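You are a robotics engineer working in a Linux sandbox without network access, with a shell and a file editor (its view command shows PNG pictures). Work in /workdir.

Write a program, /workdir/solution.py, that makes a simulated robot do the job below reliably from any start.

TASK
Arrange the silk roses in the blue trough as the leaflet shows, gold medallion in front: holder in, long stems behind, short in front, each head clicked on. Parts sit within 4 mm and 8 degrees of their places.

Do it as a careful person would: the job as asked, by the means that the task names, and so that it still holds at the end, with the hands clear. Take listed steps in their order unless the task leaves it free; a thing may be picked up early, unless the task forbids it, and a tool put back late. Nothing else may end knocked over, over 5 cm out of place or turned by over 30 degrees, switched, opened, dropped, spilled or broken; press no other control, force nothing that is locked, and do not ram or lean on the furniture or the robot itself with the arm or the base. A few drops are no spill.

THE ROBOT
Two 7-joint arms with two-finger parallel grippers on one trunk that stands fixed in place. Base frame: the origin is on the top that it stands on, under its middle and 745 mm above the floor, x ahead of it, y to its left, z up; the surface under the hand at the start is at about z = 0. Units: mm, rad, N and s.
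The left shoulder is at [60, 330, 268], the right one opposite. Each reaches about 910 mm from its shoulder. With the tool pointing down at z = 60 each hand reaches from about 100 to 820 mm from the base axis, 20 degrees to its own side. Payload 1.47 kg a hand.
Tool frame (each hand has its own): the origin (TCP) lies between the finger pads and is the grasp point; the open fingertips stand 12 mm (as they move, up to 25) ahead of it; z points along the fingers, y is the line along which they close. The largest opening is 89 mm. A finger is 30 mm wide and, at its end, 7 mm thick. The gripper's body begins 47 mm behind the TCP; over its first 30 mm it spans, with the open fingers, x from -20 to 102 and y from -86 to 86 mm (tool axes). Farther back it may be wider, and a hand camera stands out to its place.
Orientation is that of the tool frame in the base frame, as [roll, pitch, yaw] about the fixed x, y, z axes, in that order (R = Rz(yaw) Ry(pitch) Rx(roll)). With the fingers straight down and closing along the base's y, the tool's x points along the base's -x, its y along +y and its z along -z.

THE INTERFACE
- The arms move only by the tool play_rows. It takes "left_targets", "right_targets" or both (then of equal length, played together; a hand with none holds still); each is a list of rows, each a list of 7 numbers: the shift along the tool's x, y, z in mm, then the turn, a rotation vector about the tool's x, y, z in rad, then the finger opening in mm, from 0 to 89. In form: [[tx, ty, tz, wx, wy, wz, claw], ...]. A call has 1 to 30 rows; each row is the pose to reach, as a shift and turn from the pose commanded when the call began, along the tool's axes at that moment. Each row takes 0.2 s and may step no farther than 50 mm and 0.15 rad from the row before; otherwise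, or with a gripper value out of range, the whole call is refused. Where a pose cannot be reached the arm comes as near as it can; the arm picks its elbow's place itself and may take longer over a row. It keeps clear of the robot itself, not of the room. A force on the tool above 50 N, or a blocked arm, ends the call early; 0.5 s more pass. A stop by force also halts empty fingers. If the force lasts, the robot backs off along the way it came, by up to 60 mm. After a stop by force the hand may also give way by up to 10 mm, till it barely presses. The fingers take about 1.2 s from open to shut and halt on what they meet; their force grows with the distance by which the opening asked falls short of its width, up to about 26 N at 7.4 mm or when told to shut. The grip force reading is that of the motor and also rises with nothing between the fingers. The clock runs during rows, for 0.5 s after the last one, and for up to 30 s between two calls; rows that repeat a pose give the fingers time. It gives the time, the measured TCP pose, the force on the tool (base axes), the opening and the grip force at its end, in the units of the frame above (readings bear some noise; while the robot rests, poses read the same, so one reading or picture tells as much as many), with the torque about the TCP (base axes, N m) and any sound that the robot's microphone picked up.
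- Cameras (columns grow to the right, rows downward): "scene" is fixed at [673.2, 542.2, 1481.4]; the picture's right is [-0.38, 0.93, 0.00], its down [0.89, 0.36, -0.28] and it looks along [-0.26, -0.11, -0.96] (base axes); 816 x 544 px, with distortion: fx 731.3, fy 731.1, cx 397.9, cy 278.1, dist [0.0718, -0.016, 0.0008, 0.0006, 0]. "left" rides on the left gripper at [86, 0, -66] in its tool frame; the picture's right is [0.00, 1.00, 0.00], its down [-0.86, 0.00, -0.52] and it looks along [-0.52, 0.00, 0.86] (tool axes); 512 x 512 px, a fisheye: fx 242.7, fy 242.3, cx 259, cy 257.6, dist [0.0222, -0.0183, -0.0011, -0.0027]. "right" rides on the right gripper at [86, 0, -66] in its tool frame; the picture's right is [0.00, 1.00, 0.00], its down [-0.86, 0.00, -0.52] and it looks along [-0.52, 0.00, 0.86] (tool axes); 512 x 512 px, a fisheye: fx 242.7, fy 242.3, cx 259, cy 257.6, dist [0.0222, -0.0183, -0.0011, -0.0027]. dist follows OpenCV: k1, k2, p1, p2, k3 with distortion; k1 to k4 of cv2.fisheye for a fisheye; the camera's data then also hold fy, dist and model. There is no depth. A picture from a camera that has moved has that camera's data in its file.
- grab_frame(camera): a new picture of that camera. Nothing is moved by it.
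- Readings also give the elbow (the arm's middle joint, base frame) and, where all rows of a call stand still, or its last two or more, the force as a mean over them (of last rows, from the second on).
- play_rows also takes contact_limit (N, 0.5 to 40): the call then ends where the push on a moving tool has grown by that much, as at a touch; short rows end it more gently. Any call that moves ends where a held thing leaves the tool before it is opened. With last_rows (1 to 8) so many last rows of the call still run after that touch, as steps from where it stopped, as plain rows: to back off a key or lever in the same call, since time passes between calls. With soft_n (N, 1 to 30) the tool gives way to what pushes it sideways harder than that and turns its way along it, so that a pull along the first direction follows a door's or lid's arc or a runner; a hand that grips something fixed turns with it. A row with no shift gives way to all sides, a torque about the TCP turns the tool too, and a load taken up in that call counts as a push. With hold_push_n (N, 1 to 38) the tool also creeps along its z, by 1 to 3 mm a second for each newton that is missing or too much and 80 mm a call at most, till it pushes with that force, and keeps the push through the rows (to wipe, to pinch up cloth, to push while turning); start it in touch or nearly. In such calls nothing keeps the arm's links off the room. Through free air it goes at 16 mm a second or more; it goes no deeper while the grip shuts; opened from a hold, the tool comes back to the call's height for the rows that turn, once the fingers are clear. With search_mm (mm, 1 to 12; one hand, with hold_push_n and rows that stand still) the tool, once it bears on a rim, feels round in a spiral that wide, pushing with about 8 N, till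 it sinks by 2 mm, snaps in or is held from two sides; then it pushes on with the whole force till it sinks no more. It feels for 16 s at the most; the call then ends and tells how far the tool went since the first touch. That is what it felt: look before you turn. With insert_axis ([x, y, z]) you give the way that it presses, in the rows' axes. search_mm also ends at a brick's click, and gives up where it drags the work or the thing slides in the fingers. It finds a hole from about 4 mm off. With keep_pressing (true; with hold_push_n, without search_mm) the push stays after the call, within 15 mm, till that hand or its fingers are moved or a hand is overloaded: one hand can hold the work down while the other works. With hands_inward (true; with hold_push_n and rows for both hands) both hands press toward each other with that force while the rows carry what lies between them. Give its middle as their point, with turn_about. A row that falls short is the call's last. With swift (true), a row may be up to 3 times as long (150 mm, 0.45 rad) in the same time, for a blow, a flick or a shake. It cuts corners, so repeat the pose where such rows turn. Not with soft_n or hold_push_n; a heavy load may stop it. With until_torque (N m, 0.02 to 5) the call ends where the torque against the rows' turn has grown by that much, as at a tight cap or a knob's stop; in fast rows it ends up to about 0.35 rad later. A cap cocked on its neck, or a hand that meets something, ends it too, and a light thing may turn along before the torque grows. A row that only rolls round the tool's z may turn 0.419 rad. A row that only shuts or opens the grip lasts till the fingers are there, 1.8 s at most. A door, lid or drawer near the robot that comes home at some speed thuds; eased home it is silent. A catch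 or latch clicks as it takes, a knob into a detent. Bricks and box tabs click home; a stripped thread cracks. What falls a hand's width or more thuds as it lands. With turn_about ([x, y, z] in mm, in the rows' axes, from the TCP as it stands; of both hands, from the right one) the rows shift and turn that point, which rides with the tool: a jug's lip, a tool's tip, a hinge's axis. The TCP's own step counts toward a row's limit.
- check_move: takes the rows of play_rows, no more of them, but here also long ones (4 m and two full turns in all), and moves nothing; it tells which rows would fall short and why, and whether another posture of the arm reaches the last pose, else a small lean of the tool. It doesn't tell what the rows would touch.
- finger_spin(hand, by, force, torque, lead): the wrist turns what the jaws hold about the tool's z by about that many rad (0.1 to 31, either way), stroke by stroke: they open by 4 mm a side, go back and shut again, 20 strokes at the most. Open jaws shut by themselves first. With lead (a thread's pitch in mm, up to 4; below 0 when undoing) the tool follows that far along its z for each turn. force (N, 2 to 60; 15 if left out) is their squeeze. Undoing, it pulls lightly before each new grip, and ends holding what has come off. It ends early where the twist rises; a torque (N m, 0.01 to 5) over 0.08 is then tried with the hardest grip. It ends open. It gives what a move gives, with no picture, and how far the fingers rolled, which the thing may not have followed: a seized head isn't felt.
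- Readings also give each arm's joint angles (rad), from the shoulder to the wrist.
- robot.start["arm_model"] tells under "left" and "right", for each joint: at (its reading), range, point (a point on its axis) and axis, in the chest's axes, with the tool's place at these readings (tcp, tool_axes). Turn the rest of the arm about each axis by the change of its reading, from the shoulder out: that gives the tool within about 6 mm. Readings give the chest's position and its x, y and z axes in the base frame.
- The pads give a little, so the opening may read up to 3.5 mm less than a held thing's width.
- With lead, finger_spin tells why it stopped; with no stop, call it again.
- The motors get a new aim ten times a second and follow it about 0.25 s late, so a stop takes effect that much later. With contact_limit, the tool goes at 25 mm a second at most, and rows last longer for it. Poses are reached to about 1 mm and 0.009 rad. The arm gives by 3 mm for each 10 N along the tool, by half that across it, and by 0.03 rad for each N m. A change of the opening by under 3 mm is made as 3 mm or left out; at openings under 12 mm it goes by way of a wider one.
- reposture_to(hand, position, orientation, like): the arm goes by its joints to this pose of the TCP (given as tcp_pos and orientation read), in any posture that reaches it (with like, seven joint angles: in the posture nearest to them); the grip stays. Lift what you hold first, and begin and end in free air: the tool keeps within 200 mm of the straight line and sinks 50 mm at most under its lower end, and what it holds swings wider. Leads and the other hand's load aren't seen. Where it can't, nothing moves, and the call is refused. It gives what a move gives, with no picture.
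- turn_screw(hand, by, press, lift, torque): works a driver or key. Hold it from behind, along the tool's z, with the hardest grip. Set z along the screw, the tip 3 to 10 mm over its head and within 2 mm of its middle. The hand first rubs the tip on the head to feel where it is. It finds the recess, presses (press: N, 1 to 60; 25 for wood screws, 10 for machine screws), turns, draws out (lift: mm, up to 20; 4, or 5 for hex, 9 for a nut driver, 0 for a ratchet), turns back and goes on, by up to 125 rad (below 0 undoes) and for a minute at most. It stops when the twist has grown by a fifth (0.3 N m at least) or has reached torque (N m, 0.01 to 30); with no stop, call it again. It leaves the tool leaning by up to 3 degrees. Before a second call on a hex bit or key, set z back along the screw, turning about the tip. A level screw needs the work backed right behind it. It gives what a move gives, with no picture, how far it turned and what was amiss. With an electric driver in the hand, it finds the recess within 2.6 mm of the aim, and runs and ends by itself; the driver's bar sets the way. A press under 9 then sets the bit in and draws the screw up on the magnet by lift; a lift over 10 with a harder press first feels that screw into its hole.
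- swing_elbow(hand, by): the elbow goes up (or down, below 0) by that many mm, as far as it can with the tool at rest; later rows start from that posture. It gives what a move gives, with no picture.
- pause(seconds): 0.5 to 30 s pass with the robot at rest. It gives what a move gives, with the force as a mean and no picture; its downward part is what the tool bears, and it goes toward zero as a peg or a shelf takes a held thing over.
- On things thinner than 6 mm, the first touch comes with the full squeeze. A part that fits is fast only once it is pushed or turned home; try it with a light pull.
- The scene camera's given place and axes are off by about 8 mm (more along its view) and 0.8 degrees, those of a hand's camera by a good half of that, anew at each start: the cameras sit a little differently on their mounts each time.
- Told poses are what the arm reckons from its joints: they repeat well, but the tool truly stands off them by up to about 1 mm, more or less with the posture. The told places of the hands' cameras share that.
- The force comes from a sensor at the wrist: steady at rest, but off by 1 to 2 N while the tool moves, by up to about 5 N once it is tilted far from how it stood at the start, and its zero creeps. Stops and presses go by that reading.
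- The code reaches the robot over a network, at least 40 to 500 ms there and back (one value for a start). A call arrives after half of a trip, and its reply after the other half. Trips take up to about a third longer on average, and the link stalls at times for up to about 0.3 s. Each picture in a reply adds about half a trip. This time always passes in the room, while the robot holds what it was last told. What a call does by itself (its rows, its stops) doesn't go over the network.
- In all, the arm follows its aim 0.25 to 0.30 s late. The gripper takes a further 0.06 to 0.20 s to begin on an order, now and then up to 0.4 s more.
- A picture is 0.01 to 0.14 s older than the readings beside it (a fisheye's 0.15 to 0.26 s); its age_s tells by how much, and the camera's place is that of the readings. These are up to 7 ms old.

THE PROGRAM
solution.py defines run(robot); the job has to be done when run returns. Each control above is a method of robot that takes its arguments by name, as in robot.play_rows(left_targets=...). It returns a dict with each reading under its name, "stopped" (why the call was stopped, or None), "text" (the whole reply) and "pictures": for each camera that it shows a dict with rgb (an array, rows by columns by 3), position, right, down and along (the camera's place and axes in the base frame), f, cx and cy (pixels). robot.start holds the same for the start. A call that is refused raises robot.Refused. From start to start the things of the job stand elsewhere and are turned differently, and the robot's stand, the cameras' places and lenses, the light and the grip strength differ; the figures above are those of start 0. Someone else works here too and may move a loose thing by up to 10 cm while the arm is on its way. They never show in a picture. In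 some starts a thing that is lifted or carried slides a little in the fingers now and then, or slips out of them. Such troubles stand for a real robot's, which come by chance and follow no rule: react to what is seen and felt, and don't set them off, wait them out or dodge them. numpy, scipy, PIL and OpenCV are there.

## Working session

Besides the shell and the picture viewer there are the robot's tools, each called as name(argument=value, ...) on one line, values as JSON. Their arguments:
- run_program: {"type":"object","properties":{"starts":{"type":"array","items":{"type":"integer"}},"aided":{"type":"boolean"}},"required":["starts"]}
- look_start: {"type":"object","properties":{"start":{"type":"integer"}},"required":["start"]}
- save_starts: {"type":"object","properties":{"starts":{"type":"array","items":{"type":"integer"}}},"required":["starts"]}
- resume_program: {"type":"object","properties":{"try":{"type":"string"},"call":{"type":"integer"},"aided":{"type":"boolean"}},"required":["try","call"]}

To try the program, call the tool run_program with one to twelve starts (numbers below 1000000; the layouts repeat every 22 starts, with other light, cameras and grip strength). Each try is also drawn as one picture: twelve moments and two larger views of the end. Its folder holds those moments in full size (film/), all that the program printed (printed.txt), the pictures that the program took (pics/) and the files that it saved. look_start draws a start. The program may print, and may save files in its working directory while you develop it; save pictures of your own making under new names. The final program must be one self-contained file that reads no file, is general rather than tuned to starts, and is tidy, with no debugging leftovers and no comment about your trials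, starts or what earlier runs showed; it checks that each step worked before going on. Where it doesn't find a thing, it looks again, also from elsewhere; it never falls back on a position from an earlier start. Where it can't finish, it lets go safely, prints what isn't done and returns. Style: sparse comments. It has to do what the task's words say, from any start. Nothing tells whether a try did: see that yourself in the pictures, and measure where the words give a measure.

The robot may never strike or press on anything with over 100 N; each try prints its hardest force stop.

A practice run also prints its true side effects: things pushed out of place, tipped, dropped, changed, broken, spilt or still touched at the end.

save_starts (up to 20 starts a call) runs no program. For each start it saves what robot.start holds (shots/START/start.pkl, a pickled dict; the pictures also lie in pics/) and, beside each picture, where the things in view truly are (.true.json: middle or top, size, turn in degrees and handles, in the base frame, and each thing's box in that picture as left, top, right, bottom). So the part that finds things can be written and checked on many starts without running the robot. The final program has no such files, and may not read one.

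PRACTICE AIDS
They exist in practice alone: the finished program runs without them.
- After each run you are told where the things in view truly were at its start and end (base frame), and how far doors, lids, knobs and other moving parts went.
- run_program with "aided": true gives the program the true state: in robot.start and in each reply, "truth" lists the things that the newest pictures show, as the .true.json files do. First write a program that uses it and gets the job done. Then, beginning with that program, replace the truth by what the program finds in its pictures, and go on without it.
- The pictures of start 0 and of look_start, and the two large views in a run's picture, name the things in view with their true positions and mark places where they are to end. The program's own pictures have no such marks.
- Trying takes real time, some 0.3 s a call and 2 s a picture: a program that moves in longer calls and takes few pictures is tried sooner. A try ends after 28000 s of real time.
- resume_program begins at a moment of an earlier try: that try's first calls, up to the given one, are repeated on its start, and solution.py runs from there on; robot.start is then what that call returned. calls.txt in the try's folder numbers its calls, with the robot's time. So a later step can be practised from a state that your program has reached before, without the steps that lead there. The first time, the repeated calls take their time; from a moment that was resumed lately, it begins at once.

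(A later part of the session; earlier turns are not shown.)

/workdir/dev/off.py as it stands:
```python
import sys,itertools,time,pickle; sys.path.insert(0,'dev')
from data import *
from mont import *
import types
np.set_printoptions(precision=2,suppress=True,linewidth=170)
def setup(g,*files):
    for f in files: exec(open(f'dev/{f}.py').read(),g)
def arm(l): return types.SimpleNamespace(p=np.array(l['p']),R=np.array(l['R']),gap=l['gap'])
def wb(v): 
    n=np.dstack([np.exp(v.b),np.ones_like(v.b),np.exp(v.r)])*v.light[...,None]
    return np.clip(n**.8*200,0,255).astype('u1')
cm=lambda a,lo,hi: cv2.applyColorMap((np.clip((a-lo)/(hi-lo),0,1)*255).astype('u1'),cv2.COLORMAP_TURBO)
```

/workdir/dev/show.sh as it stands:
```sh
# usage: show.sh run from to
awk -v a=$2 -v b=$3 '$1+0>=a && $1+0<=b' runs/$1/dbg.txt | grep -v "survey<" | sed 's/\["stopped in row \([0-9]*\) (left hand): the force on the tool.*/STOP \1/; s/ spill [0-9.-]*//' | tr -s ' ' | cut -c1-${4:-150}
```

```bash
cd /workdir && sed -n 400,766p dev/job.py; cat dev/dbg.py dev/drop.py
```

```text
        self.ease(at(seen.p, seen.p[2] + length + 30), down(heading))
        self.ease(at(seen.p, seen.p[2] + GRASP[stem.kind]), down(heading))
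        self.take(Thing(seen.kind, seen.p, seen.R), 8)
        self.sockets.append(Thing("socket", at(seen.p, BOARD)))
        self.lift(GRASP[stem.kind] + 160)

    def study(self, views, stem):
        """A standing stem's length, place and heading, from close by."""
        guesses = [Thing(kind, stem.p, spin(stem.yaw + turn), stem.sunk) for kind in LENGTH for turn in (0, PI)]
        doubt = (4, 4, 0.5 * len(views) - 0.5, 0, 0, 0.3)
        seen = max((fit(views, "stem", guess, doubt) for guess in guesses), key=lambda seen: seen.gain)
        if seen.share < 0.75:
            raise Trouble("the stem isn't where it was")
        return seen

    def spot_hole(self, view, hole):
        spots = [spot for spot in view.hit(view.holes(), TOP) if span(spot, self.place(hole)) < 7]
        return spots[0] if spots else self.place(hole)

    def pinch(self):
        """Where the pads hold the stem, in the tool's axes."""
        return self.held.point([0, 0, (15 * UP - self.held.p) @ self.held.R[:, 2]])

    def sight(self, hole):
        """Measure the held stem and the hole under it in one picture."""
        arm, view = self.arm, self.look()
        self.holding()
        spot = self.spot_hole(view, hole)
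        view.hide([part for thing in self.placed() for part in thing.parts()], 2)
        view.hide([arm.p + box((-16, 16), (-9, 9), (-25, 28)) @ arm.R.T, spot + ring(5, 0)], 1)
        stem, straight = self.held.on(arm), self.held.R[2, 2] < -0.95
        axes = np.column_stack([np.cross(stem.R[:, 2], arm.R[:, 1]), arm.R[:, 1], -stem.R[:, 2]])
        doubt = 0.5 * straight, 0.4, 2 * straight, 0.012, 0.03, 0.2
        seen = fit([view], "stem on holder", stem, doubt, axes, arm.p + arm.R @ self.pinch(), (2, 1))
        self.held = Thing(stem.kind, seen.p, seen.R @ spin(stem.yaw - seen.yaw)).seen_from(arm)
        return spot

    def aim(self, target, limit=3):
        """Bring the held thing to target, closing the gap that the first move leaves."""
        p, R = self.tool_pose(target)
        for _ in range(3):
            moved = self.arm.move(p, R, step=8, settle=1, contact_limit=limit)
            if not moved or span(self.held.on(self.arm).p, target.p) < 0.25:
                break

    def peck(self, hole, goal, yaw, rings):
        """Try the held stem at goal and round about it till it sinks in, and let go. False if it doesn't."""
        arm, kind = self.arm, self.held.kind
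        level, touched = TOP + 7, False
        for offset in [np.zeros(3)] + around(0.9, rings):
            self.aim(Thing(kind, at(goal + spin(arm.yaw) @ offset, level), spin(yaw)))
            arm.shift((TOP - 8 - level) * UP, step=2, contact_limit=2.5)
            if not arm.stopped:
                arm.shift((FLOOR - 7 - self.held.on(arm).p[2]) * UP, step=5, contact_limit=4)
            self.holding()
            foot = self.held.on(arm).p
            if foot[2] < TOP - 12:
                # The holder has some play in the trough; the stem draws it to the middle.
                arm.shift(self.place(hole) - goal, contact_limit=5)
                self.release(24)
                stem = Thing(kind, at(self.place(hole), FLOOR), spin(yaw), TOP - FLOOR)
                self.stems[hole] = stem.seen_from(self.trough)
                return True
            if not touched or foot[2] > TOP + 0.5:
                # The touch tells how far along the line of sight the foot is.
                ray, touched = self.held.p - LENS, True
                foot = self.held.p + ray * (TOP - foot[2]) / (arm.R @ ray)[2]
                self.held = Thing(kind, foot, turning(self.held.R[:, 2], self.pinch() - foot) @ self.held.R)
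            level = self.held.on(arm).p[2] + 2.5
            arm.shift(2.5 * UP)
        return False

    def put_stem(self, hole, turn=0):
        """Put the held stem into a hole, its leaves turned by so much from the trough's length."""
        def over(goal, z):
            return self.tool_pose(Thing(self.held.kind, at(goal, z), self.trough.R @ spin(turn)))

        self.approach(lambda: self.fly(over(self.place(hole), 200)))
        goal = self.spot_hole(self.view, hole)
        for rings in (1, 2, 3):
            for _ in range(2):
                self.ease(*over(goal, TOP + 28), step=12)
                before, goal = self.held, self.sight(hole)
                if np.linalg.norm(before.p - self.held.p) < 2:
                    break
            if self.peck(hole, goal, self.trough.yaw + turn, rings):
                return
        raise Trouble("the stem doesn't go into its hole")

    def measure(self, view, hole, *turns):
        """The stem in a hole as a view shows it, tried with these turns; None if it isn't seen there."""
        stem = self.stems[hole].on(self.trough)
        things = [thing for thing in self.placed() if span(thing.p, stem.p) > 10] + self.in_hand()
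        view.hide([part for thing in things for part in thing.parts()], 2)
        guesses = [stem.moved(0, spin(turn), stem.p) for turn in turns]
        seen = max((fit([view], "stem on holder", guess, (2, 2, 0, 0, 0, 0.3)) for guess in guesses),
                   key=lambda seen: seen.gain)
        return seen if seen.share > 0.5 and span(seen.p, stem.p) < 9 else None

    def check_stem(self, hole):
        """Look down on a stem in its hole, and turn it if its leaves don't run along the trough."""
        arm = self.arm
        for turns in (3, 2, 1, 0):
            self.rise(225)
            arm.move(at(self.place(hole), 225) - LENS[0] * way(arm.yaw))
            stem = self.measure(self.look(), hole, 0, PI / 3, -PI / 3)
            if stem is None:
                del self.stems[hole]
                raise Trouble("the stem isn't in its hole")
            self.stems[hole] = stem.seen_from(self.trough)
            error = wrap(self.trough.yaw - stem.yaw, PI)
            if not turns or abs(error) < 0.075:
                return
            above, headings = at(stem.p, 225), self.lengthwise(self.trough) - np.sign(error) * ASKEW - error
            self.hover(above, sorted(headings, key=lambda a: max(self.strain(above, a), self.strain(above, a + error))))
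            self.ease(at(stem.p, FLOOR + GRASP[stem.kind]))
            arm.grip(0)
            arm.move(arm.p, down(arm.yaw + error), contact_limit=6)
            arm.grip(24)

    def study_fallen(self, stem):
        """A fallen stem's pose, from three sides."""
        middle, views = stem.middle(), []
        above = max(235, middle[2] + 110)
        for turn in (0.5, 2.6, 4.7):
            self.rise(above)
            self.hover(at(middle, above), bearing(stem.R[:, 2]) + turn + np.array([0, 0.4, -0.4]))
            for z in np.arange(middle[2] + 100, 220, 25):
                if self.clear(at(middle, z - 5), self.arm.R, range(0, 100, 20)):
                    self.ease(at(middle, z), step=20)
                    break
            views.append(self.look())
        grid = Grid(Thing("board", at(middle, 0)), 200, 200, 2)
        found = find_fallen(views, grid, self.trough, self.loose + self.placed(), [stem.kind], [stem])
        if not found or found[0].share < 0.65:
            raise Trouble("the stem isn't where it was")
        return found[0]

    def grip_fallen(self, stem):
        """Take a fallen stem by the first grip that has room and hasn't been tried."""
        arm = self.arm
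        for margin, (p, R) in itertools.product((5, 0), grips(stem)):
            if all(span(p + 26 * R[:, 2], tried) > 8 for tried in self.gripped) and self.room(p, R, margin):
                break
        else:
            raise Trouble("there is no room for the hand at the stem")
        self.gripped.append(p + 26 * R[:, 2])
        self.rise()
        self.fly((at(p, CRUISE), R))
        self.ease(p + 45 * UP, R, step=15)
        self.ease(p + 14 * UP, R, step=8)
        arm.move(p - 9 * UP, R, step=2, contact_limit=3)
        if arm.p[2] > p[2] - 1.5:
            raise Trouble("the fingers don't get down beside the stem")
        self.take(stem, 8)
        self.gripped = []
        self.lift(CRUISE + 30)

    def stand_up(self, stem, hole):
        """Take a fallen stem aslant, if need be after moving it to a free place, and put it in with a tilted hand."""
        for _ in range(3):
            self.arm.grip(16)
            self.grip_fallen(self.study_fallen(stem))
            if self.held.R[2, 2] < -0.7:
                for turn in sorted(np.arange(16) * PI / 8, key=lambda a: abs(wrap(a, PI))):
                    upright = Thing(stem.kind, at(self.place(hole), FLOOR), self.trough.R @ spin(turn))
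                    if self.room(*self.tool_pose(upright)):
                        self.put_stem(hole, turn)
                        self.rise()
                        self.arm.wrist = -1
                        return self.hover(at(upright.p, CRUISE), self.lengthwise(self.trough), LENS[0])
                raise Trouble("there is no room for the hand at the hole")
            stem = self.lay_down()
        raise Trouble("the stem can't be taken so that it will stand up")

    def choose(self, kind):
        """The next thing of a kind: what lies on the trough comes first, what lies or has failed before comes last."""
        if not any(thing.kind == kind for thing in self.loose):
            self.take_stock()
        things = [thing for thing in self.loose if thing.kind == kind]
        if not things:
            raise Trouble("none is seen")
        thing = min(things, key=lambda thing: (
            not within(self.trough, thing.middle(), 0), sum(span(thing.middle(), p) < 20 for p in self.chosen),
            thing.lean > 0.1, span(thing.p, self.trough.p)))
        self.chosen.append(thing.middle())
        self.loose.remove(thing)
        return thing

    def plant(self, hole):
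        stem = self.choose(STEMS[hole])
        if stem.lean > 0.1 or within(self.trough, stem.p, 0):
            self.stand_up(stem, hole)
        else:
            self.pick_stem(stem, hole)
            self.put_stem(hole)
        self.check_stem(hole)

    def take_stock(self):
        self.arm.grip(89)
        views, self.loose = self.survey(), []
        for colour in sorted(set(HEADS.values())):
            wanted = sum(HEADS[hole] == colour and hole not in self.heads for hole in HEADS)
            self.loose += find_heads(views, self.grid, self.trough, colour)[:wanted]
        self.loose += find_standing(views, self.grid, self.trough)
        known = self.loose + self.placed()
        missing = [kind for kind in LENGTH for _ in range(3 - sum(thing.kind == kind for thing in known))]
        if missing:
            self.loose += find_fallen(views, self.grid, self.trough, known, sorted(set(missing)))[:len(missing)]

    # Heads

    def pick_head(self, head):
        arm = self.arm
        self.rise()
        arm.claw = 70
        heading = min(head.yaw + np.array([0, 0.7, -0.7, PI / 2, PI]), key=lambda a: (
            not self.clear(at(head.p, 57), down(a)), not self.reaches(at(head.p, 240), down(a))))
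        self.hover(at(head.p, CRUISE), [heading])
        for z in (140, 100):
            self.ease(at(head.p, z), down(heading), step=20)
            view, before = self.look(), head
            head = fit([view], head.kind, head, (9, 9, 0, 0, 0, 0), blurs=(5, 2, 1))
            if head.share < 0.8 or shade(view, head) != head.kind:
                raise Trouble("the head isn't where it was")
        if span(before.p, head.p) > 4:
            raise Trouble("the head has moved")
        self.ease(at(head.p, 57), down(heading))
        self.take(head, 48.5)
        self.lift()

    def put_head(self, hole):
        arm, kind = self.arm, self.held.kind
        seat = FLOOR + LENGTH[STEMS[hole]] + 21
        self.approach(lambda: self.hover(at(self.stems[hole].on(self.trough).p, CRUISE),
                                         self.trough.yaw + self.held.yaw + np.array([0, PI, 0.7, -0.7])))
        goal, R = (self.measure(self.view, hole, 0) or self.stems[hole].on(self.trough)).p, arm.R.copy()
        upright = lambda p, z: Thing(kind, at(p, z), down(bearing(R[:, 0])) @ self.held.R)
        outward = at(goal - arm.chain.shoulder, 0) / span(goal, arm.chain.shoulder)
        self.ease(*self.tool_pose(upright(goal, seat + 22)), step=12)
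        level, highest = seat + 18, seat + 8
        for offset in around(1.7, 1) + around(1.7, 3):
            self.aim(upright(goal + R @ offset, level))
            arm.shift((seat - 6 - level) * UP, step=2.5, contact_limit=3)
            self.holding()
            z = self.held.on(arm).p[2]
            highest = max(highest, z)
            if z < highest - 2:
                arm.shift(-9 * (UP + 0.3 * outward), step=2, contact_limit=17)
                if "snap" in arm.text:
                    arm.move(*self.tool_pose(upright(self.place(hole), self.held.on(arm).p[2] + 0.5)), contact_limit=8)
                    self.release(64)
                    self.heads[hole] = Thing(kind, at(self.place(hole), seat + 2.5)).seen_from(self.trough)
                    return
            level = highest + 3
            arm.shift((level - self.held.on(arm).p[2]) * UP)
        raise Trouble("the head doesn't click on")

    def spot_head(self, views, hole):
        head = self.heads[hole].on(self.trough)
        others = [self.heads[other].on(self.trough) for other in self.heads if other != hole]
        seen = fit(without(views, others), head.kind, head, (4, 4, 0, 0, 0, 0))
        if seen.share < 0.6 or span(seen.p, head.p) > 10:
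            del self.heads[hole]
            raise Trouble(f"the {head.kind} head isn't on its stem")
        return seen

    def crown(self, hole):
        self.pick_head(self.choose(HEADS[hole]))
        self.put_head(hole)
        self.rise(self.arm.p[2] + 55)
        self.spot_head([self.look()], hole)

    def straighten(self):
        """Look the roses over from two sides, and draw those that lean upright with the fingertips."""
        arm = self.arm
        for rounds in (3, 2, 1, 0):
            self.rise(330)
            arm.grip(0)
            views = []
            for heading in self.nearer_first(self.lengthwise(self.trough)):
                self.hover(at(self.trough.p, 330), heading + np.array([0, 0.4, -0.4]), LENS[0])
                views.append(self.look())
            heads = {hole: self.spot_head(views, hole) for hole in list(self.heads)}
            offsets = {hole: at(head.p - self.place(hole), 0) for hole, head in heads.items()}
            common = np.clip(np.median([np.zeros(3), *offsets.values()], 0), -1.5, 1.5)
            leaning = [hole for hole in heads if span(offsets[hole], common) > (3.2 if rounds else 4)]
            if not leaning:
                return
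            for hole in leaning if rounds else []:
                top = heads[hole].p + 35.5 * UP
                self.ease(at(top, CRUISE), step=20)
                self.ease(top + 8 * UP)
                arm.shift(-14 * UP, step=1, contact_limit=1.5)
                arm.shift(common - offsets[hole] - UP, step=1.5)
                self.rise(gently=10)
        raise Trouble("a rose still leans")

    # The whole job

    def attempt(self, name, step, done=lambda: False, tries=4):
        for _ in range(tries):
            try:
                step()
                return True
            except self.troubles as trouble:
                print(f"{name}: {trouble}")
                self.recover()
                self.loose, self.arm.wrist = [], -1
                if done():
                    return True
        return False

    def recover(self):
        for let_go in (self.set_down, self.set_down, self.lower):
            try:
                if self.held:
                    let_go()
                return self.rise()
            except self.troubles as trouble:
                print(f"letting go: {trouble}")

    def recheck(self, hole):
        self.rise()
        self.arm.grip(24)
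        self.hover(at(self.place(hole), CRUISE), self.nearer_first(self.lengthwise(self.trough)), LENS[0])
        self.check_stem(hole)

    def plant_all(self):
        for tries in (6, 4):
            for hole, kind in STEMS.items():
                if hole not in self.stems:
                    self.attempt(f"{kind} stem", lambda: self.plant(hole), lambda: hole in self.stems, tries)
            for hole in list(self.stems) if self.dropped else []:
                self.attempt("checking a stem", lambda: self.recheck(hole), lambda: hole not in self.stems, 2)
            self.dropped = False

    def crown_all(self):
        self.loose = []
        for hole, colour in HEADS.items():
            if hole in self.stems:
                self.attempt(f"{colour} head", lambda: self.crown(hole))
        if not self.attempt("looking the roses over", self.straighten, tries=2):
            print("not done: the roses may lean")

    def park_right(self):
        right = Arm(self.robot, "right")
        if right.p[1] > -250:
            right.move(at(right.p, max(right.p[2], 330)))
            right.move(np.array([480, -380, 380]), down(PI / 2), step=40)

    def run(self):
        self.park_right()
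        if (self.attempt("finding the trough", self.prepare) and self.attempt("holder", self.put_holder)
                and self.attempt("holder's seat", self.check_holder)):
            self.plant_all()
            self.crown_all()
        else:
            print("not done: holder")
        for wanted, done, name in ((STEMS, self.stems, "stem"), (HEADS, self.heads, "head")):
            for hole in sorted(set(wanted) - set(done)):
                print(f"not done: {wanted[hole]} {name} in place {hole}")
        self.rise(330)


def run(robot):
    Job(robot).run()


import json, pickle, traceback, sys as _sys
np.set_printoptions(precision=2, suppress=True, linewidth=200)
LOG = []; TXT = open('dbg.txt', 'w'); STATE = {'t': 0, 'truth': []}
def note(*a): print('%6.1f' % STATE['t'], *a, file=TXT, flush=True)
_read = Arm.read
def read(s, rep):
    _read(s, rep); STATE['t'] = rep['time_s']
    x = [l[:160] for l in rep['text'].split('\n') if not l.startswith(('right_', 'left_', 'chest', 'time', 'left joints', 'right joints')) and not any(k in l for k in ('picture', 'hardest press', 'stops so far'))]
    if x: note('  X', s.p, s.force, x)
Arm.read = read
def look(s):
    rep = s.robot.grab_frame(camera='left'); STATE['truth'] = rep.get('truth', [])
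    f = _sys._getframe(1); tag = f.f_code.co_name + '<' + f.f_back.f_code.co_name
    LOG.append(dict(tag=tag, truth=STATE['truth'], p=s.arm.p.tolist(), R=s.arm.R.tolist(), yaw=s.arm.yaw, gap=s.arm.gap, t=STATE['t'], q=s.arm.q.tolist(), mount=s.mount.tolist(),
                    held=s.held and [s.held.kind, s.held.p.tolist(), s.held.R.tolist()], placed=[[t.kind, t.p.tolist(), t.R.tolist()] for t in s.placed()]))
    json.dump(LOG, open('log.json', 'w'))
    note('look', len(LOG) - 1, tag, s.arm.p, round(s.arm.yaw, 2), s.arm.gap)
    return View(rep['pictures']['left'], s.arm, s.mount)
Job.look = look
def truth_of(t):
    key = {'long': 'rose stem', 'short': 'rose stem', 'trough': 'trough', 'holder': 'holder'}.get(t.kind, 'silk')
    c = t.point([0, 0, {'long': 64, 'short': 46.5, 'trough': 47, 'holder': -10}.get(t.kind, -10.5)])
    T = [u for u in STATE['truth'] if key in u['name']]
    if not T: return ''
    u = min(T, key=lambda u: np.linalg.norm(c - u['centre']))
    return 'err %s yaw %.1f tilt %.1f/%d' % (c - u['centre'], wrap(math.degrees(t.yaw) - u['yaw'], 360 if t.kind in LENGTH else 180), math.degrees(t.lean), u['tilt'])
_fit = fit
def fit(views, cover, thing, *a, **k):
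    r = _fit(views, cover, thing, *a, **k); who = _sys._getframe(1).f_code.co_name
    if who not in ('<listcomp>', '<genexpr>') and not (who == 'best_fit' and (len(k.get('blurs')) == 1 or r.lean == 0 and r.share > 0.75)):
        note('  fit', who, r.kind, r.p, 'd', r.p - thing.p, 'dyaw %.1f share %.2f' % (math.degrees(wrap(r.yaw - thing.yaw)), r.share), truth_of(r))
    return r
def spy(name, show=lambda s, r: ''):
    f = getattr(Job, name)
    def g(s, *a, **k):
        r = f(s, *a, **k); note(name, show(s, r)); return r
    setattr(Job, name, g)
spy('study', lambda s, r: '%s %s yaw %.1f share %.2f %s' % (r.kind, r.p, math.degrees(r.yaw), r.share, truth_of(r)))
spy('spot_board', lambda s, r: '%s %.1f %s' % (s.board.p, math.degrees(s.board.yaw), [(t['centre'], t['yaw']) for t in STATE['truth'] if 'board' in t['name']]))
spy('prepare', lambda s, r: '%s trough %s %.1f' % (s.mount * [1, 1, 1, 1e3, 1e3, 1e3], s.trough.p, math.degrees(s.trough.yaw)))
spy('sight', lambda s, r: 'hole %s held %s' % (r, s.held.p)); spy('spot_hole', lambda s, r: r)
spy('aim', lambda s, r: s.held.on(s.arm).p)
spy('take', lambda s, r: '%s %s gap %.1f' % (s.held.kind, s.held.p, s.arm.gap))
spy('take_stock', lambda s, r: [(t.kind, t.middle().round().tolist(), round(t.lean, 1)) for t in s.loose if t.kind in LENGTH] + [len(s.loose)])
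spy('lift', lambda s, r: s.arm.force); spy('peck', lambda s, r: r); spy('put_stem'); spy('stand_up'); spy('put_head'); spy('put_holder')
_cal = calibrate
def calibrate(s):
    r = _cal(s); note('calibrate', len(s), r[0] * [1, 1, 1, 1e3, 1e3, 1e3], r[2], truth_of(r[1])); return r
_init = Trouble.__init__
Trouble.__init__ = lambda s, *a: (note('TROUBLE', *a), Exception.__init__(s, *a))[1]

spy('lay_down', lambda s, r: '%s %s %.0f' % (r.kind, r.middle(), math.degrees(bearing(r.R[:, 2]))))
spy('study_fallen', lambda s, r: '%s %s %.0f lean %.0f share %.2f %s' % (r.kind, r.middle(), math.degrees(bearing(r.R[:, 2])), math.degrees(r.lean), r.share, truth_of(r)))
spy('grip_fallen', lambda s, r: 'tool z %s held z %s q %s' % (s.arm.R[:, 2], s.held.R[:, 2], s.arm.q))
_run = Job.run
def run_(s):
    try:
        _run(s)
    except Exception:
        note(traceback.format_exc()); print(traceback.format_exc())
    s.look()
Job.run = run_

_put_stem = Job.put_stem
def put_stem_(s, hole, turn=0):
    if not hasattr(s, 'rng'):
        s.rng = np.random.default_rng(int(abs(s.robot.start['left_tcp_pos'][0] * 1000 + s.robot.start['right_tcp_pos'][1] * 10)))
        s.drops = list(s.rng.choice(list(STEMS), 3, replace=False))
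    if hole in s.drops and s.arm.R[2, 2] < -0.98:
        s.drops.remove(hole)
        f = s.rng.uniform(0, 0.9); z = s.arm.p[2]
        goal = at(s.place(hole), 200 + GRASP[s.held.kind])
        s.arm.move(s.arm.p + f * (goal - s.arm.p))
        note('DROP', hole, s.held.kind, 'f %.2f' % f, s.arm.p)
        s.arm.grip(13); s.arm.grip(0)
    return _put_stem(s, hole, turn)
Job.put_stem = put_stem_
Job.crown = lambda s, hole: s.heads.__setitem__(hole, Thing('red', [0, 0, 0]))
Job.straighten = lambda s: None
_ts = Job.take_stock
def ts(s):
    _ts(s)
    note('TRUE', [(t['name'][:5], t['centre'], t['tilt']) for l in LOG[-6:] for t in l['truth'] if 'stem' in t['name'] and 'holder' not in t['name'] and (t['tilt'] > 5)][-2:])
Job.take_stock = ts
```

```bash
cd /workdir && cat dev/y6.py; for r in 043 044 045; do echo == $r; python dev/y6.py $r; done; cat dev/y7.py
```

```text
import sys,glob,re,numpy as np
num=lambda s:np.array([float(x) for x in s.split()])
for f in sorted(sum((glob.glob(f'runs/{a}*/dbg.txt') for a in sys.argv[1:]),[])):
    cur=None
    for l in open(f):
        if ' grip_fallen ' in l:
            hz=num(re.search(r'held z \[(.*?)\]',l)[1]); cur=dict(t=l.split()[0],hz=hz,s=[],n=0,x=[]) if hz[2]<-0.7 else None
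        elif cur is None: continue
        elif 'fit sight' in l: cur['s'].append((l.split()[3],num(re.search(r' d \[(.*?)\]',l)[1]).round(0).astype(int).tolist(),re.search(r'share (\S+)',l)[1],re.search(r'err \[.*?\] yaw (\S+)',l)[1],l.split()[-1]))
        elif ' aim ' in l: cur['n']+=1
        elif ' X [' in l and cur['n']: cur['x'].append(num(re.search(r'X \[(.*?)\]',l)[1]))
        elif 'peck True' in l or 'TROUBLE' in l:
            print(f.split('/')[1],cur['t'],'%.2f'%cur['hz'][0],'pecks',cur['n'],'move %.1f'%(np.linalg.norm((cur['x'][-1]-cur['x'][0])[:2]) if cur['x'] else 0),' '.join(str(x) for s in cur['s'][:2] for x in s),'FAIL' if 'TROUBLE' in l else ''); cur=None
== 043
043_start10 793.1 -0.57 pecks 2 move 6.8 short [0, 6, 0] 0.83 -3.7 2.0/1 short [0, 1, -1] 0.83 -5.1 1.1/2 
043_start11 490.2 -0.62 pecks 4 move 8.6 long [-5, -3, 0] 0.72 4.4 1.9/1 long [-1, -1, -3] 0.73 2.5 2.7/1 
043_start16 515.6 -0.62 pecks 2 move 12.6 long [-10, 1, -3] 0.75 -177.6 2.6/0 long [-3, 0, -3] 0.77 -177.9 1.3/2 
043_start16 760.6 -0.57 pecks 2 move 3.3 short [2, 0, 7] 0.73 -14.0 1.5/0 short [0, 0, 0] 0.82 -10.2 0.6/1 
043_start16 1009.8 -0.56 pecks 1 move 0.0 short [3, 2, 6] 0.85 -171.2 4.0/1 short [-1, -1, 0] 0.81 177.5 0.8/4 
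043_start17 431.5 -0.61 pecks 3 move 7.4 long [-9, 0, 1] 0.71 179.9 4.2/0 long [-2, 0, -2] 0.74 -176.6 0.8/4 
043_start17 706.4 -0.61 pecks 3 move 11.7 long [-11, -1, -2] 0.75 -176.4 3.4/1 long [-4, 1, -2] 0.76 -176.3 0.3/3 
043_start17 1126.7 -0.57 pecks 4 move 5.3 short [-3, -2, 0] 0.72 1.2 1.0/1 short [-2, 0, -1] 0.78 1.9 1.0/1 
043_start20 545.9 -0.56 pecks 2 move 1.9 short [-2, 0, 4] 0.69 10.6 1.3/1 short [-1, 1, 0] 0.79 6.4 0.2/2 
043_start20 977.5 -0.57 pecks 1 move 0.0 short [-1, 0, 3] 0.71 -9.7 1.2/0 short [0, 0, 0] 0.74 -5.8 0.4/1 
043_start3 475.3 -0.62 pecks 2 move 7.4 long [-9, 0, -1] 0.76 -175.8 3.8/0 long [0, 0, -1] 0.76 -174.6 1.1/3 
043_start3 1037.8 -0.56 pecks 6 move 1.6 short [-1, -1, 3] 0.68 179.7 3.2/1 short [1, 0, 1] 0.78 -171.0 0.9/3 
043_start8 815.0 -0.62 pecks 3 move 7.9 long [-9, 1, 0] 0.77 3.8 3.8/0 long [-2, 0, -2] 0.80 3.1 1.4/3 
043_start9 713.5 -0.62 pecks 6 move 5.2 long [-8, 0, 1] 0.76 -177.7 4.7/0 long [-2, -1, -1] 0.79 -176.6 1.2/4 
043_start9 1120.2 -0.57 pecks 1 move 0.0 short [-3, -1, 2] 0.74 1.6 2.3/1 short [0, 0, 0] 0.79 3.8 0.8/3 
== 044
044_start0 416.9 -0.62 pecks 2 move 8.3 long [-7, -3, 1] 0.69 7.5 3.5/0 long [-3, -2, -3] 0.71 3.9 0.9/3 
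044_start0 616.1 -0.62 pecks 5 move 4.4 long [-7, -3, 3] 0.72 12.7 5.2/1 long [-1, -1, 0] 0.75 11.1 0.9/4 
044_start10 496.5 -0.61 pecks 2 move 5.6 long [-6, 0, 0] 0.77 5.4 2.0/1 long [0, 0, 0] 0.76 3.1 0.8/1 
044_start10 1013.2 -0.56 pecks 3 move 6.6 short [1, 6, 0] 0.82 -4.4 1.9/0 short [0, 0, -1] 0.83 -2.6 1.3/2 
044_start18 538.6 -0.62 pecks 2 move 9.6 long [-10, 0, -3] 0.70 -177.1 1.8/0 long [-3, 0, -2] 0.73 -175.0 0.4/2 
044_start18 673.1 -0.57 pecks 2 move 2.5 long [1, 4, 2] 0.84 1.8 3.3/2 long [0, 2, -1] 0.85 -2.7 0.2/2 
044_start33 363.4 -0.00 pecks 2 move 1.9 long [2, -2, 7] 0.83 -9.0 3.1/0 long [-1, 1, -1] 0.83 -3.8 0.4/3 
044_start33 756.5 -0.57 pecks 1 move 0.0 short [0, -1, 6] 0.81 -175.5 1.3/1 short [0, 0, -1] 0.82 -178.1 1.8/1 
044_start36 429.1 -0.56 pecks 46 move 6.3 long [-15, 2, 6] 0.79 36.5 11.9/9 long [1, -1, 0] 0.75 35.4 0.6/3 
044_start36 1273.2 -0.62 pecks 2 move 16.0 long [-14, 2, -5] 0.72 -174.5 3.1/1 long [-3, 0, -3] 0.75 -175.0 2.1/2 
044_start4 265.0 -0.00 pecks 2 move 1.4 long [-2, 0, 2] 0.85 1.7 1.0/0 long [0, -1, -1] 0.86 1.4 0.5/1 
044_start4 719.3 -0.56 pecks 1 move 0.0 short [-2, 2, 4] 0.64 4.9 2.7/1 short [0, 0, 0] 0.73 3.6 0.9/2 
044_start42 550.9 -0.61 pecks 3 move 8.4 long [-5, 8, -1] 0.75 4.0 3.1/1 long [-1, 1, 0] 0.78 8.8 0.5/3 
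044_start42 767.9 -0.53 pecks 1 move 0.0 short [9, 36, -1] 0.63 13.3 22.2/32 short [4, 12, -5] 0.88 0.6 9.1/10 
044_start42 876.0 -0.01 pecks 1 move 0.0 short [1, -1, 0] 0.86 4.9 0.4/1 
044_start42 1050.6 -0.56 pecks 4 move 1.8 short [-1, 2, 2] 0.73 -5.5 1.7/1 short [0, 0, 0] 0.76 -2.8 1.0/1 
044_start7 505.4 -0.62 pecks 2 move 7.9 long [-9, 2, -1] 0.75 -178.9 3.2/1 long [-2, 0, -2] 0.77 -178.9 1.2/3 
044_start7 741.6 -0.61 pecks 3 move 5.9 long [-7, 2, 1] 0.78 3.7 3.3/1 long [-2, 0, -1] 0.80 4.8 0.4/3 
044_start7 1071.1 -0.57 pecks 2 move 3.3 short [2, 3, 6] 0.84 -168.1 5.1/1 short [0, -1, 1] 0.84 175.7 1.3/4 
== 045
045_start1 414.0 -0.02 pecks 2 move 0.7 long [0, 2, 5] 0.89 -12.6 1.4/1 long [0, 0, 1] 0.89 -5.0 0.8/2 
045_start1 778.8 -0.62 pecks 37 move 0.4 long [-11, 1, 1] 0.67 -156.1 7.8/0 long [0, 0, 0] 0.67 -155.5 0.5/7 
045_start1 1593.6 -0.56 pecks 2 move 0.8 short [-7, -1, 0] 0.48 20.1 4.8/1 short [1, 1, 0] 0.84 6.8 1.1/4 
045_start12 415.7 -0.62 pecks 2 move 0.3 long [-6, 0, 0] 0.77 5.2 3.7/0 long [0, 0, 0] 0.78 6.5 0.3/4 
045_start19 502.8 -0.61 pecks 1 move 0.0 long [-32, 0, 6] 0.70 -140.4 22.4/21 long [-7, 1, 1] 0.84 155.6 5.4/2 
045_start36 413.0 -0.62 pecks 11 move 1.0 long [-8, 1, 0] 0.68 -166.2 5.7/0 long [0, 0, 0] 0.67 -165.5 0.2/5 
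045_start36 766.9 -0.61 pecks 11 move 1.9 long [-8, 1, 0] 0.68 13.7 5.9/1 long [0, 1, 0] 0.69 14.3 0.3/6 
045_start36 1292.5 -0.56 pecks 2 move 1.3 short [-3, 2, 0] 0.59 11.9 2.7/2 short [0, 1, 0] 0.62 13.1 0.1/3 
045_start38 663.2 -0.57 pecks 3 move 0.9 short [-7, 2, 0] 0.70 -19.9 4.9/2 short [0, 1, 0] 0.66 14.5 0.4/4 
045_start42 523.6 -0.62 pecks 10 move 2.2 long [-6, 8, 1] 0.73 13.4 6.8/1 long [-2, 1, 0] 0.73 19.9 1.5/6 
045_start42 806.7 -0.56 pecks 2 move 1.0 short [-4, 5, 0] 0.69 25.0 4.4/1 short [1, 1, 0] 0.69 27.6 0.9/6 
045_start6 243.2 -0.04 pecks 4 move 0.7 long [2, -1, 0] 0.93 -0.8 1.6/0 long [0, 0, 0] 0.93 -1.9 0.7/1 
045_start6 637.2 -0.62 pecks 11 move 0.9 long [-9, -1, 0] 0.70 -167.9 6.2/1 long [0, 0, 0] 0.71 -168.2 0.3/5 
045_start7 428.5 -0.62 pecks 5 move 0.8 long [-7, 2, 0] 0.78 6.6 4.4/1 long [-1, 0, 0] 0.78 7.1 0.8/4 
045_start7 758.5 -0.56 pecks 2 move 0.6 short [-7, 3, 0] 0.72 3.1 5.4/2 short [1, 0, 0] 0.70 4.8 0.7/4 
from off import *
setup(globals(),'motion','vision','job')
def sights(run,t):
    L=log(run); return [l for l in L if l['t']>t and l['tag'].startswith('sight')][:1]
if __name__=='__main__':
    ims=[]
    for run,t in (('044_start18',538),('042_start1',532),('044_start36',429),('043_start16',1009)):
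        for l in sights(run,t):
            a=arm(l); v=View(load(l['file']),a,np.array(l['mount'])); k,p,R=l['held']; s=Thing(k,p,np.array(R)).on(a)
            im=wb(v); cv=cm(COVER['stem on holder'](v),0,1)
            c=v.pixel(s.middle()).astype(int); out=[]
            for I in (im,cv):
                I=cv2.resize(I,None,fx=3,fy=3,interpolation=cv2.INTER_CUBIC)
                for part in s.parts(): cv2.polylines(I,[cv2.convexHull((v.pixel(part)*3+1).astype(np.int32))],True,(255,0,255),1)
                out.append(I[max(0,c[1]*3-220):c[1]*3+220,c[0]*3-150:c[0]*3+150])
            ims.append(np.vstack(out))
    cv2.imwrite('v/a.png',np.hstack(ims))
```

```bash
cd /workdir && sh dev/show.sh 045_start36 380 470 200 | grep -v "aim\| X " | head -40; echo; grep -h "study_fallen" runs/04[345]*/dbg.txt | grep -v look | grep -v "fit " | cut -c1-160 | head -60
```

```text
 382.6 look 49 study_fallen<g [456.1 322.6 118.4] -2.36 15.7
 382.6 fit best_fit long [408.74 366.66 26.1 ] d [ 0.1 -0.15 -0.03] dyaw -0.1 share 0.88 err [-1.15 0.76 2.1 ] yaw 178.9 tilt 95.4/95
 382.6 study_fallen long [455.85 323.76 20.1 ] -42 lean 95 share 0.88 err [-1.15 0.76 2.1 ] yaw 178.9 tilt 95.4/95
 408.4 take long [42.91 -0. 86.61] gap 8.1
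 413.0 lift [-0.6 0.1 0.5]
 413.0 grip_fallen tool z [-0.62 0.57 -0.54] held z [-0.62 0. -0.79] q [ 0.31 0.55 0.01 1.23 -0.46 2.26 2.6 ]
 417.6 look 50 track<approach [301.3 389.6 294.4] -0.13 8.1
 417.6 fit refit_trough trough [311.98 327.87 0. ] d [0.79 1.04 0. ] dyaw -0.1 share 1.00 err [0.98 0.87 0. ] yaw -0.0 tilt 0.0/0
 417.6 spot_hole [282.39 393.7 80. ]
 422.4 look 51 sight<g [300.8 391.2 202.8] -0.13 8.1
 422.4 spot_hole [282.66 393.47 80. ]
 422.4 fit sight long [273.48 394.79 108.53] d [-7.99 1.09 0.4 ] dyaw 5.7 share 0.68 err [-0.21 0.84 -1.78] yaw -166.2 tilt 5.7/0
 422.4 sight hole [282.66 393.47 80. ] held [36.31 -0.08 91.26]
 423.9 look 52 sight<g [301.4 390.3 204.6] -0.12 8.1
 423.9 spot_hole [282.67 393.58 80. ]
 423.9 fit sight long [283.19 393.9 108.1 ] d [-0.34 -0.19 0. ] dyaw 6.4 share 0.67 err [ 0.43 0.98 -1.9 ] yaw -165.5 tilt 0.2/5
 423.9 sight hole [282.67 393.58 80. ] held [36.04 0.15 91.42]

 659.4 study_fallen short [317.28 201.48  18.67] -10 lean 83 share 0.87 err [-2.72  0.48  0.67] yaw 179.3 tilt 82.8/84
 761.4 study_fallen short [416.81 320.07  19.63] -86 lean 83 share 0.93 err [0.81 3.07 1.63] yaw -0.4 tilt 83.4/84
 359.5 study_fallen long [202.29 -11.46  19.94] -98 lean 95 share 0.92 err [0.29 0.54 1.94] yaw -179.6 tilt 94.6/95
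 459.6 study_fallen long [422.89 251.06  20.05] -45 lean 96 share 0.91 err [-1.11  1.06  2.05] yaw -0.4 tilt 95.8/95
 379.3 study_fallen long [319.77 149.37  19.55] 124 lean 95 share 0.96 err [ 2.77 -2.63  1.55] yaw -0.3 tilt 94.7/95
 482.9 study_fallen long [439.66 315.65  20.02] -43 lean 95 share 0.89 err [-0.34  0.65  2.02] yaw 179.5 tilt 95.2/95
 735.6 study_fallen short [330.84 266.03  89.44] -118 lean 91 share 0.92 err [1.84 1.03 1.44] yaw 0.2 tilt 91.1/92
 888.2 study_fallen short [469.85 -79.69  13.39] -32 lean 95 share 0.95 err [-1.15  0.31  2.39] yaw 0.6 tilt 94.8/96
 976.6 study_fallen short [439.93 319.65  19.55] -90 lean 83 share 0.88 err [1.93 3.65 1.55] yaw -179.4 tilt 83.1/84
 309.7 study_fallen long [280.81 348.81  90.  ] -118 lean 88 share 0.93 err [0.81 0.81 2.  ] yaw 0.2 tilt 88.2/89
 403.6 study_fallen long [449.24 302.78  20.56] 44 lean 95 share 0.91 err [-1.76 -3.22  2.56] yaw 179.4 tilt 95.2/95
 577.5 study_fallen long [315.04  75.29  20.27] 94 lean 95 share 0.94 err [-0.96 -3.71  2.27] yaw 0.2 tilt 94.7/95
 675.2 study_fallen long [448.38 301.42  20.06] -44 lean 95 share 0.89 err [-1.62 -0.58  2.06] yaw 179.1 tilt 95.3/95
 992.7 study_fallen short [401.54 227.06  19.64] -7 lean 83 share 0.92 err [-3.46 -0.94  1.64] yaw 0.2 tilt 82.8/84
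1094.8 study_fallen short [448.75 304.39  19.54] -95 lean 83 share 0.93 err [-0.25  0.39  1.54] yaw -0.5 tilt 82.8/84
 513.1 study_fallen short [411.82 112.46  19.62] -63 lean 83 share 0.91 err [-2.18  2.46  1.62] yaw 0.9 tilt 83.2/84
 614.2 study_fallen short [227.13 -80.85  35.83] -113 lean 119 share 0.95 err [1.13 2.15 2.83] yaw 0.4 tilt 119.3/118
 701.4 study_fallen short [227.02 -80.81  35.46] -113 lean 119 share 0.95 err [1.02 2.19 2.46] yaw 0.3 tilt 119.4/118
 789.7 study_fallen short [217.35 -76.31  19.92] -100 lean 82 share 0.83 err [-0.65  1.69  1.92] yaw 178.4 tilt 82.5/84
 873.5 study_fallen short [217.51 -76.59  20.08] -99 lean 83 share 0.83 err [-0.49  1.41  2.08] yaw 178.9 tilt 82.7/84
 952.2 study_fallen short [485.76 132.67  19.59] -134 lean 84 share 0.93 err [0.76 1.67 1.59] yaw -0.3 tilt 83.5/84
 346.4 study_fallen long [255.15  10.13  19.84] -115 lean 95 share 0.90 err [0.15 1.13 1.84] yaw 0.4 tilt 94.5/95
 444.9 study_fallen long [447.7  274.75  20.  ] -43 lean 95 share 0.88 err [-1.3   0.75  2.  ] yaw 179.1 tilt 95.5/95
 761.1 study_fallen short [381.45 237.77  54.81] -0 lean 150 share 0.95 err [-1.55 -0.23  4.81] yaw -0.3 tilt 149.8/151
 836.7 study_fallen short [381.74 238.54  54.62] -2 lean 150 share 0.95 err [-1.26 -0.46  4.62] yaw -1.0 tilt 150.0/150
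 928.4 study_fallen short [430.04 336.96  20.24] -102 lean 84 share 0.86 err [0.04 0.96 2.24] yaw 179.0 tilt 84.1/84
1011.4 study_fallen short [448.35 272.81  19.82] 45 lean 83 share 0.89 err [-1.65 -2.19  1.82] yaw 179.7 tilt 83.0/84
 379.6 study_fallen long [223.97 319.77  20.62] -66 lean 95 share 0.94 err [-0.03  0.77  2.62] yaw 0.2 tilt 94.6/95
 482.0 study_fallen long [226.42 322.63  34.39] 98 lean 37 share 0.66 err [ 2.42  3.63 16.39] yaw -83.4 tilt 37.3/95
 586.8 study_fallen long [224.21 319.74  20.89] -66 lean 95 share 0.93 err [0.21 0.74 2.89] yaw -0.4 tilt 94.9/95
 691.1 study_fallen long [225.16 319.02  19.97] -66 lean 96 share 0.90 err [1.16 0.02 1.97] yaw -179.2 tilt 95.5/95
 784.1 study_fallen long [447.27 328.95  21.27] -90 lean 96 share 0.94 err [0.27 0.95 3.27] yaw -0.1 tilt 95.5/95
 347.8 study_fallen long [251.8  127.25  20.82] -93 lean 95 share 0.83 err [-1.2   0.25  2.82] yaw 179.5 tilt 95.2/95
 429.9 study_fallen long [251.83 127.31  20.63] -93 lean 95 share 0.84 err [-1.17  0.31  2.63] yaw 179.5 tilt 94.7/95
 507.8 study_fallen long [251.9  127.35  20.78] -94 lean 95 share 0.83 err [-1.1   0.35  2.78] yaw 179.3 tilt 95.0/95
 585.6 study_fallen long [251.96 127.32  21.  ] -94 lean 95 share 0.84 err [-1.04  0.32  3.  ] yaw 179.3 tilt 94.9/95
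 682.8 study_fallen long [463.85 329.72  20.2 ] -49 lean 96 share 0.90 err [-2.15 -0.28  2.2 ] yaw 179.8 tilt 95.6/95
1005.4 study_fallen short [419.62 243.14  19.99] -5 lean 84 share 0.93 err [-4.38 -0.86  1.99] yaw 0.3 tilt 83.6/84
1093.4 study_fallen short [439.51 332.2   20.04] -96 lean 83 share 0.94 err [-1.49  1.2   2.04] yaw -0.2 tilt 83.4/84
 299.5 study_fallen long [261.34 243.56  20.45] 112 lean 93 share 0.90 err [ 0.34 -2.44  2.45] yaw 179.8 tilt 92.5/95
 388.3 study_fallen long [465.07 343.24  19.81] -43 lean 96 share 0.91 err [-1.93  1.24  1.81] yaw -1.0 tilt 96.0/96
 499.8 study_fallen long [327.96  80.6   20.43] 45 lean 95 share 0.95 err [-2.04 -2.4   2.43] yaw -0.1 tilt 95.0/95
 587.6 study_fallen long [438.73 343.13  20.09] -45 lean 95 share 0.91 err [-1.27  1.13  2.09] yaw -0.2 tilt 95.3/95
 366.2 study_fallen long [200.35 175.23  19.7 ] 156 lean 97 share 0.91 err [ 1.35 -0.77  1.7 ] yaw -178.9 tilt 97.1/97
 465.0 study_fallen long [415.77 318.7   20.42] -44 lean 95 share 0.92 err [-1.23  1.7   2.42] yaw -0.3 tilt 95.3/95
 796.4 study_fallen short [292.05 156.27  18.92] -76 lean 83 share 0.95 err [-0.95  2.27  0.92] yaw 0.2 tilt 83.1/84
 876.9 study_fallen short [292.3  156.09  19.24] -76 lean 83 share 0.94 err [-0.7   2.09  1.24] yaw 0.3 tilt 83.0/84
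 980.9 study_fallen short [416.64 319.06  20.12] -88 lean 84 share 0.93 err [0.64 3.06 2.12] yaw -0.0 tilt 83.6/84
 409.3 study_fallen long [201.85 237.89  11.26] 137 lean 95 share 0.93 err [ 0.85 -2.11  2.26] yaw 0.1 tilt 95.2/95
 507.4 study_fallen long [497.01 288.38  19.96] -45 lean 95 share 0.89 err [-0.99 -0.62  1.96] yaw 179.9 tilt 95.4/95
 637.4 study_fallen long [339.86  34.56  29.6 ] 89 lean 76 share 0.93 err [-0.14 -2.44  1.6 ] yaw -1.9 tilt 76.1/76
 346.9 study_fallen long [254.76 207.7  166.02] -5 lean 0 share 0.81 err [ 0.76 -0.3  -1.98] yaw -1.6 tilt 0.3/0
 638.1 study_fallen short [367.02 -31.66  20.35] -78 lean 83 share 0.94 err [0.02 1.34 2.35] yaw 0.0 tilt 83.4/84
 731.5 study_fallen short [416.67 243.25  19.76] 49 lean 83 share 0.90 err [-0.33 -1.75  1.76] yaw 178.7 tilt 83.0/84
 283.3 study_fallen long [358.14 173.5   20.48] -2 lean 96 share 0.90 err [-1.86 -0.5   2.48] yaw 179.5 tilt 96.0/95
 368.1 study_fallen long [269.47 -20.34  23.69] -30 lean 85 share 0.93 err [-1.53  1.66  1.69] yaw 0.6 tilt 84.9/85
 778.7 study_fallen long [358.17 173.49  20.59] -2 lean 97 share 0.90 err [-1.83 -0.51  2.59] yaw 179.4 tilt 96.5/95
 862.2 study_fallen long [358.35 173.68  20.66] -2 lean 96 share 0.89 err [-1.65 -0.32  2.66] yaw 179.5 tilt 96.4/95
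 951.1 study_fallen long [358.01 173.33  20.08] -3 lean 96 share 0.89 err [-1.99 -0.67  2.08] yaw 178.8 tilt 95.9/95
1056.8 study_fallen long [358.9  173.53  20.55] -2 lean 96 share 0.89 err [-2.1  -0.47  2.55] yaw 179.4 tilt 95.9/95
```

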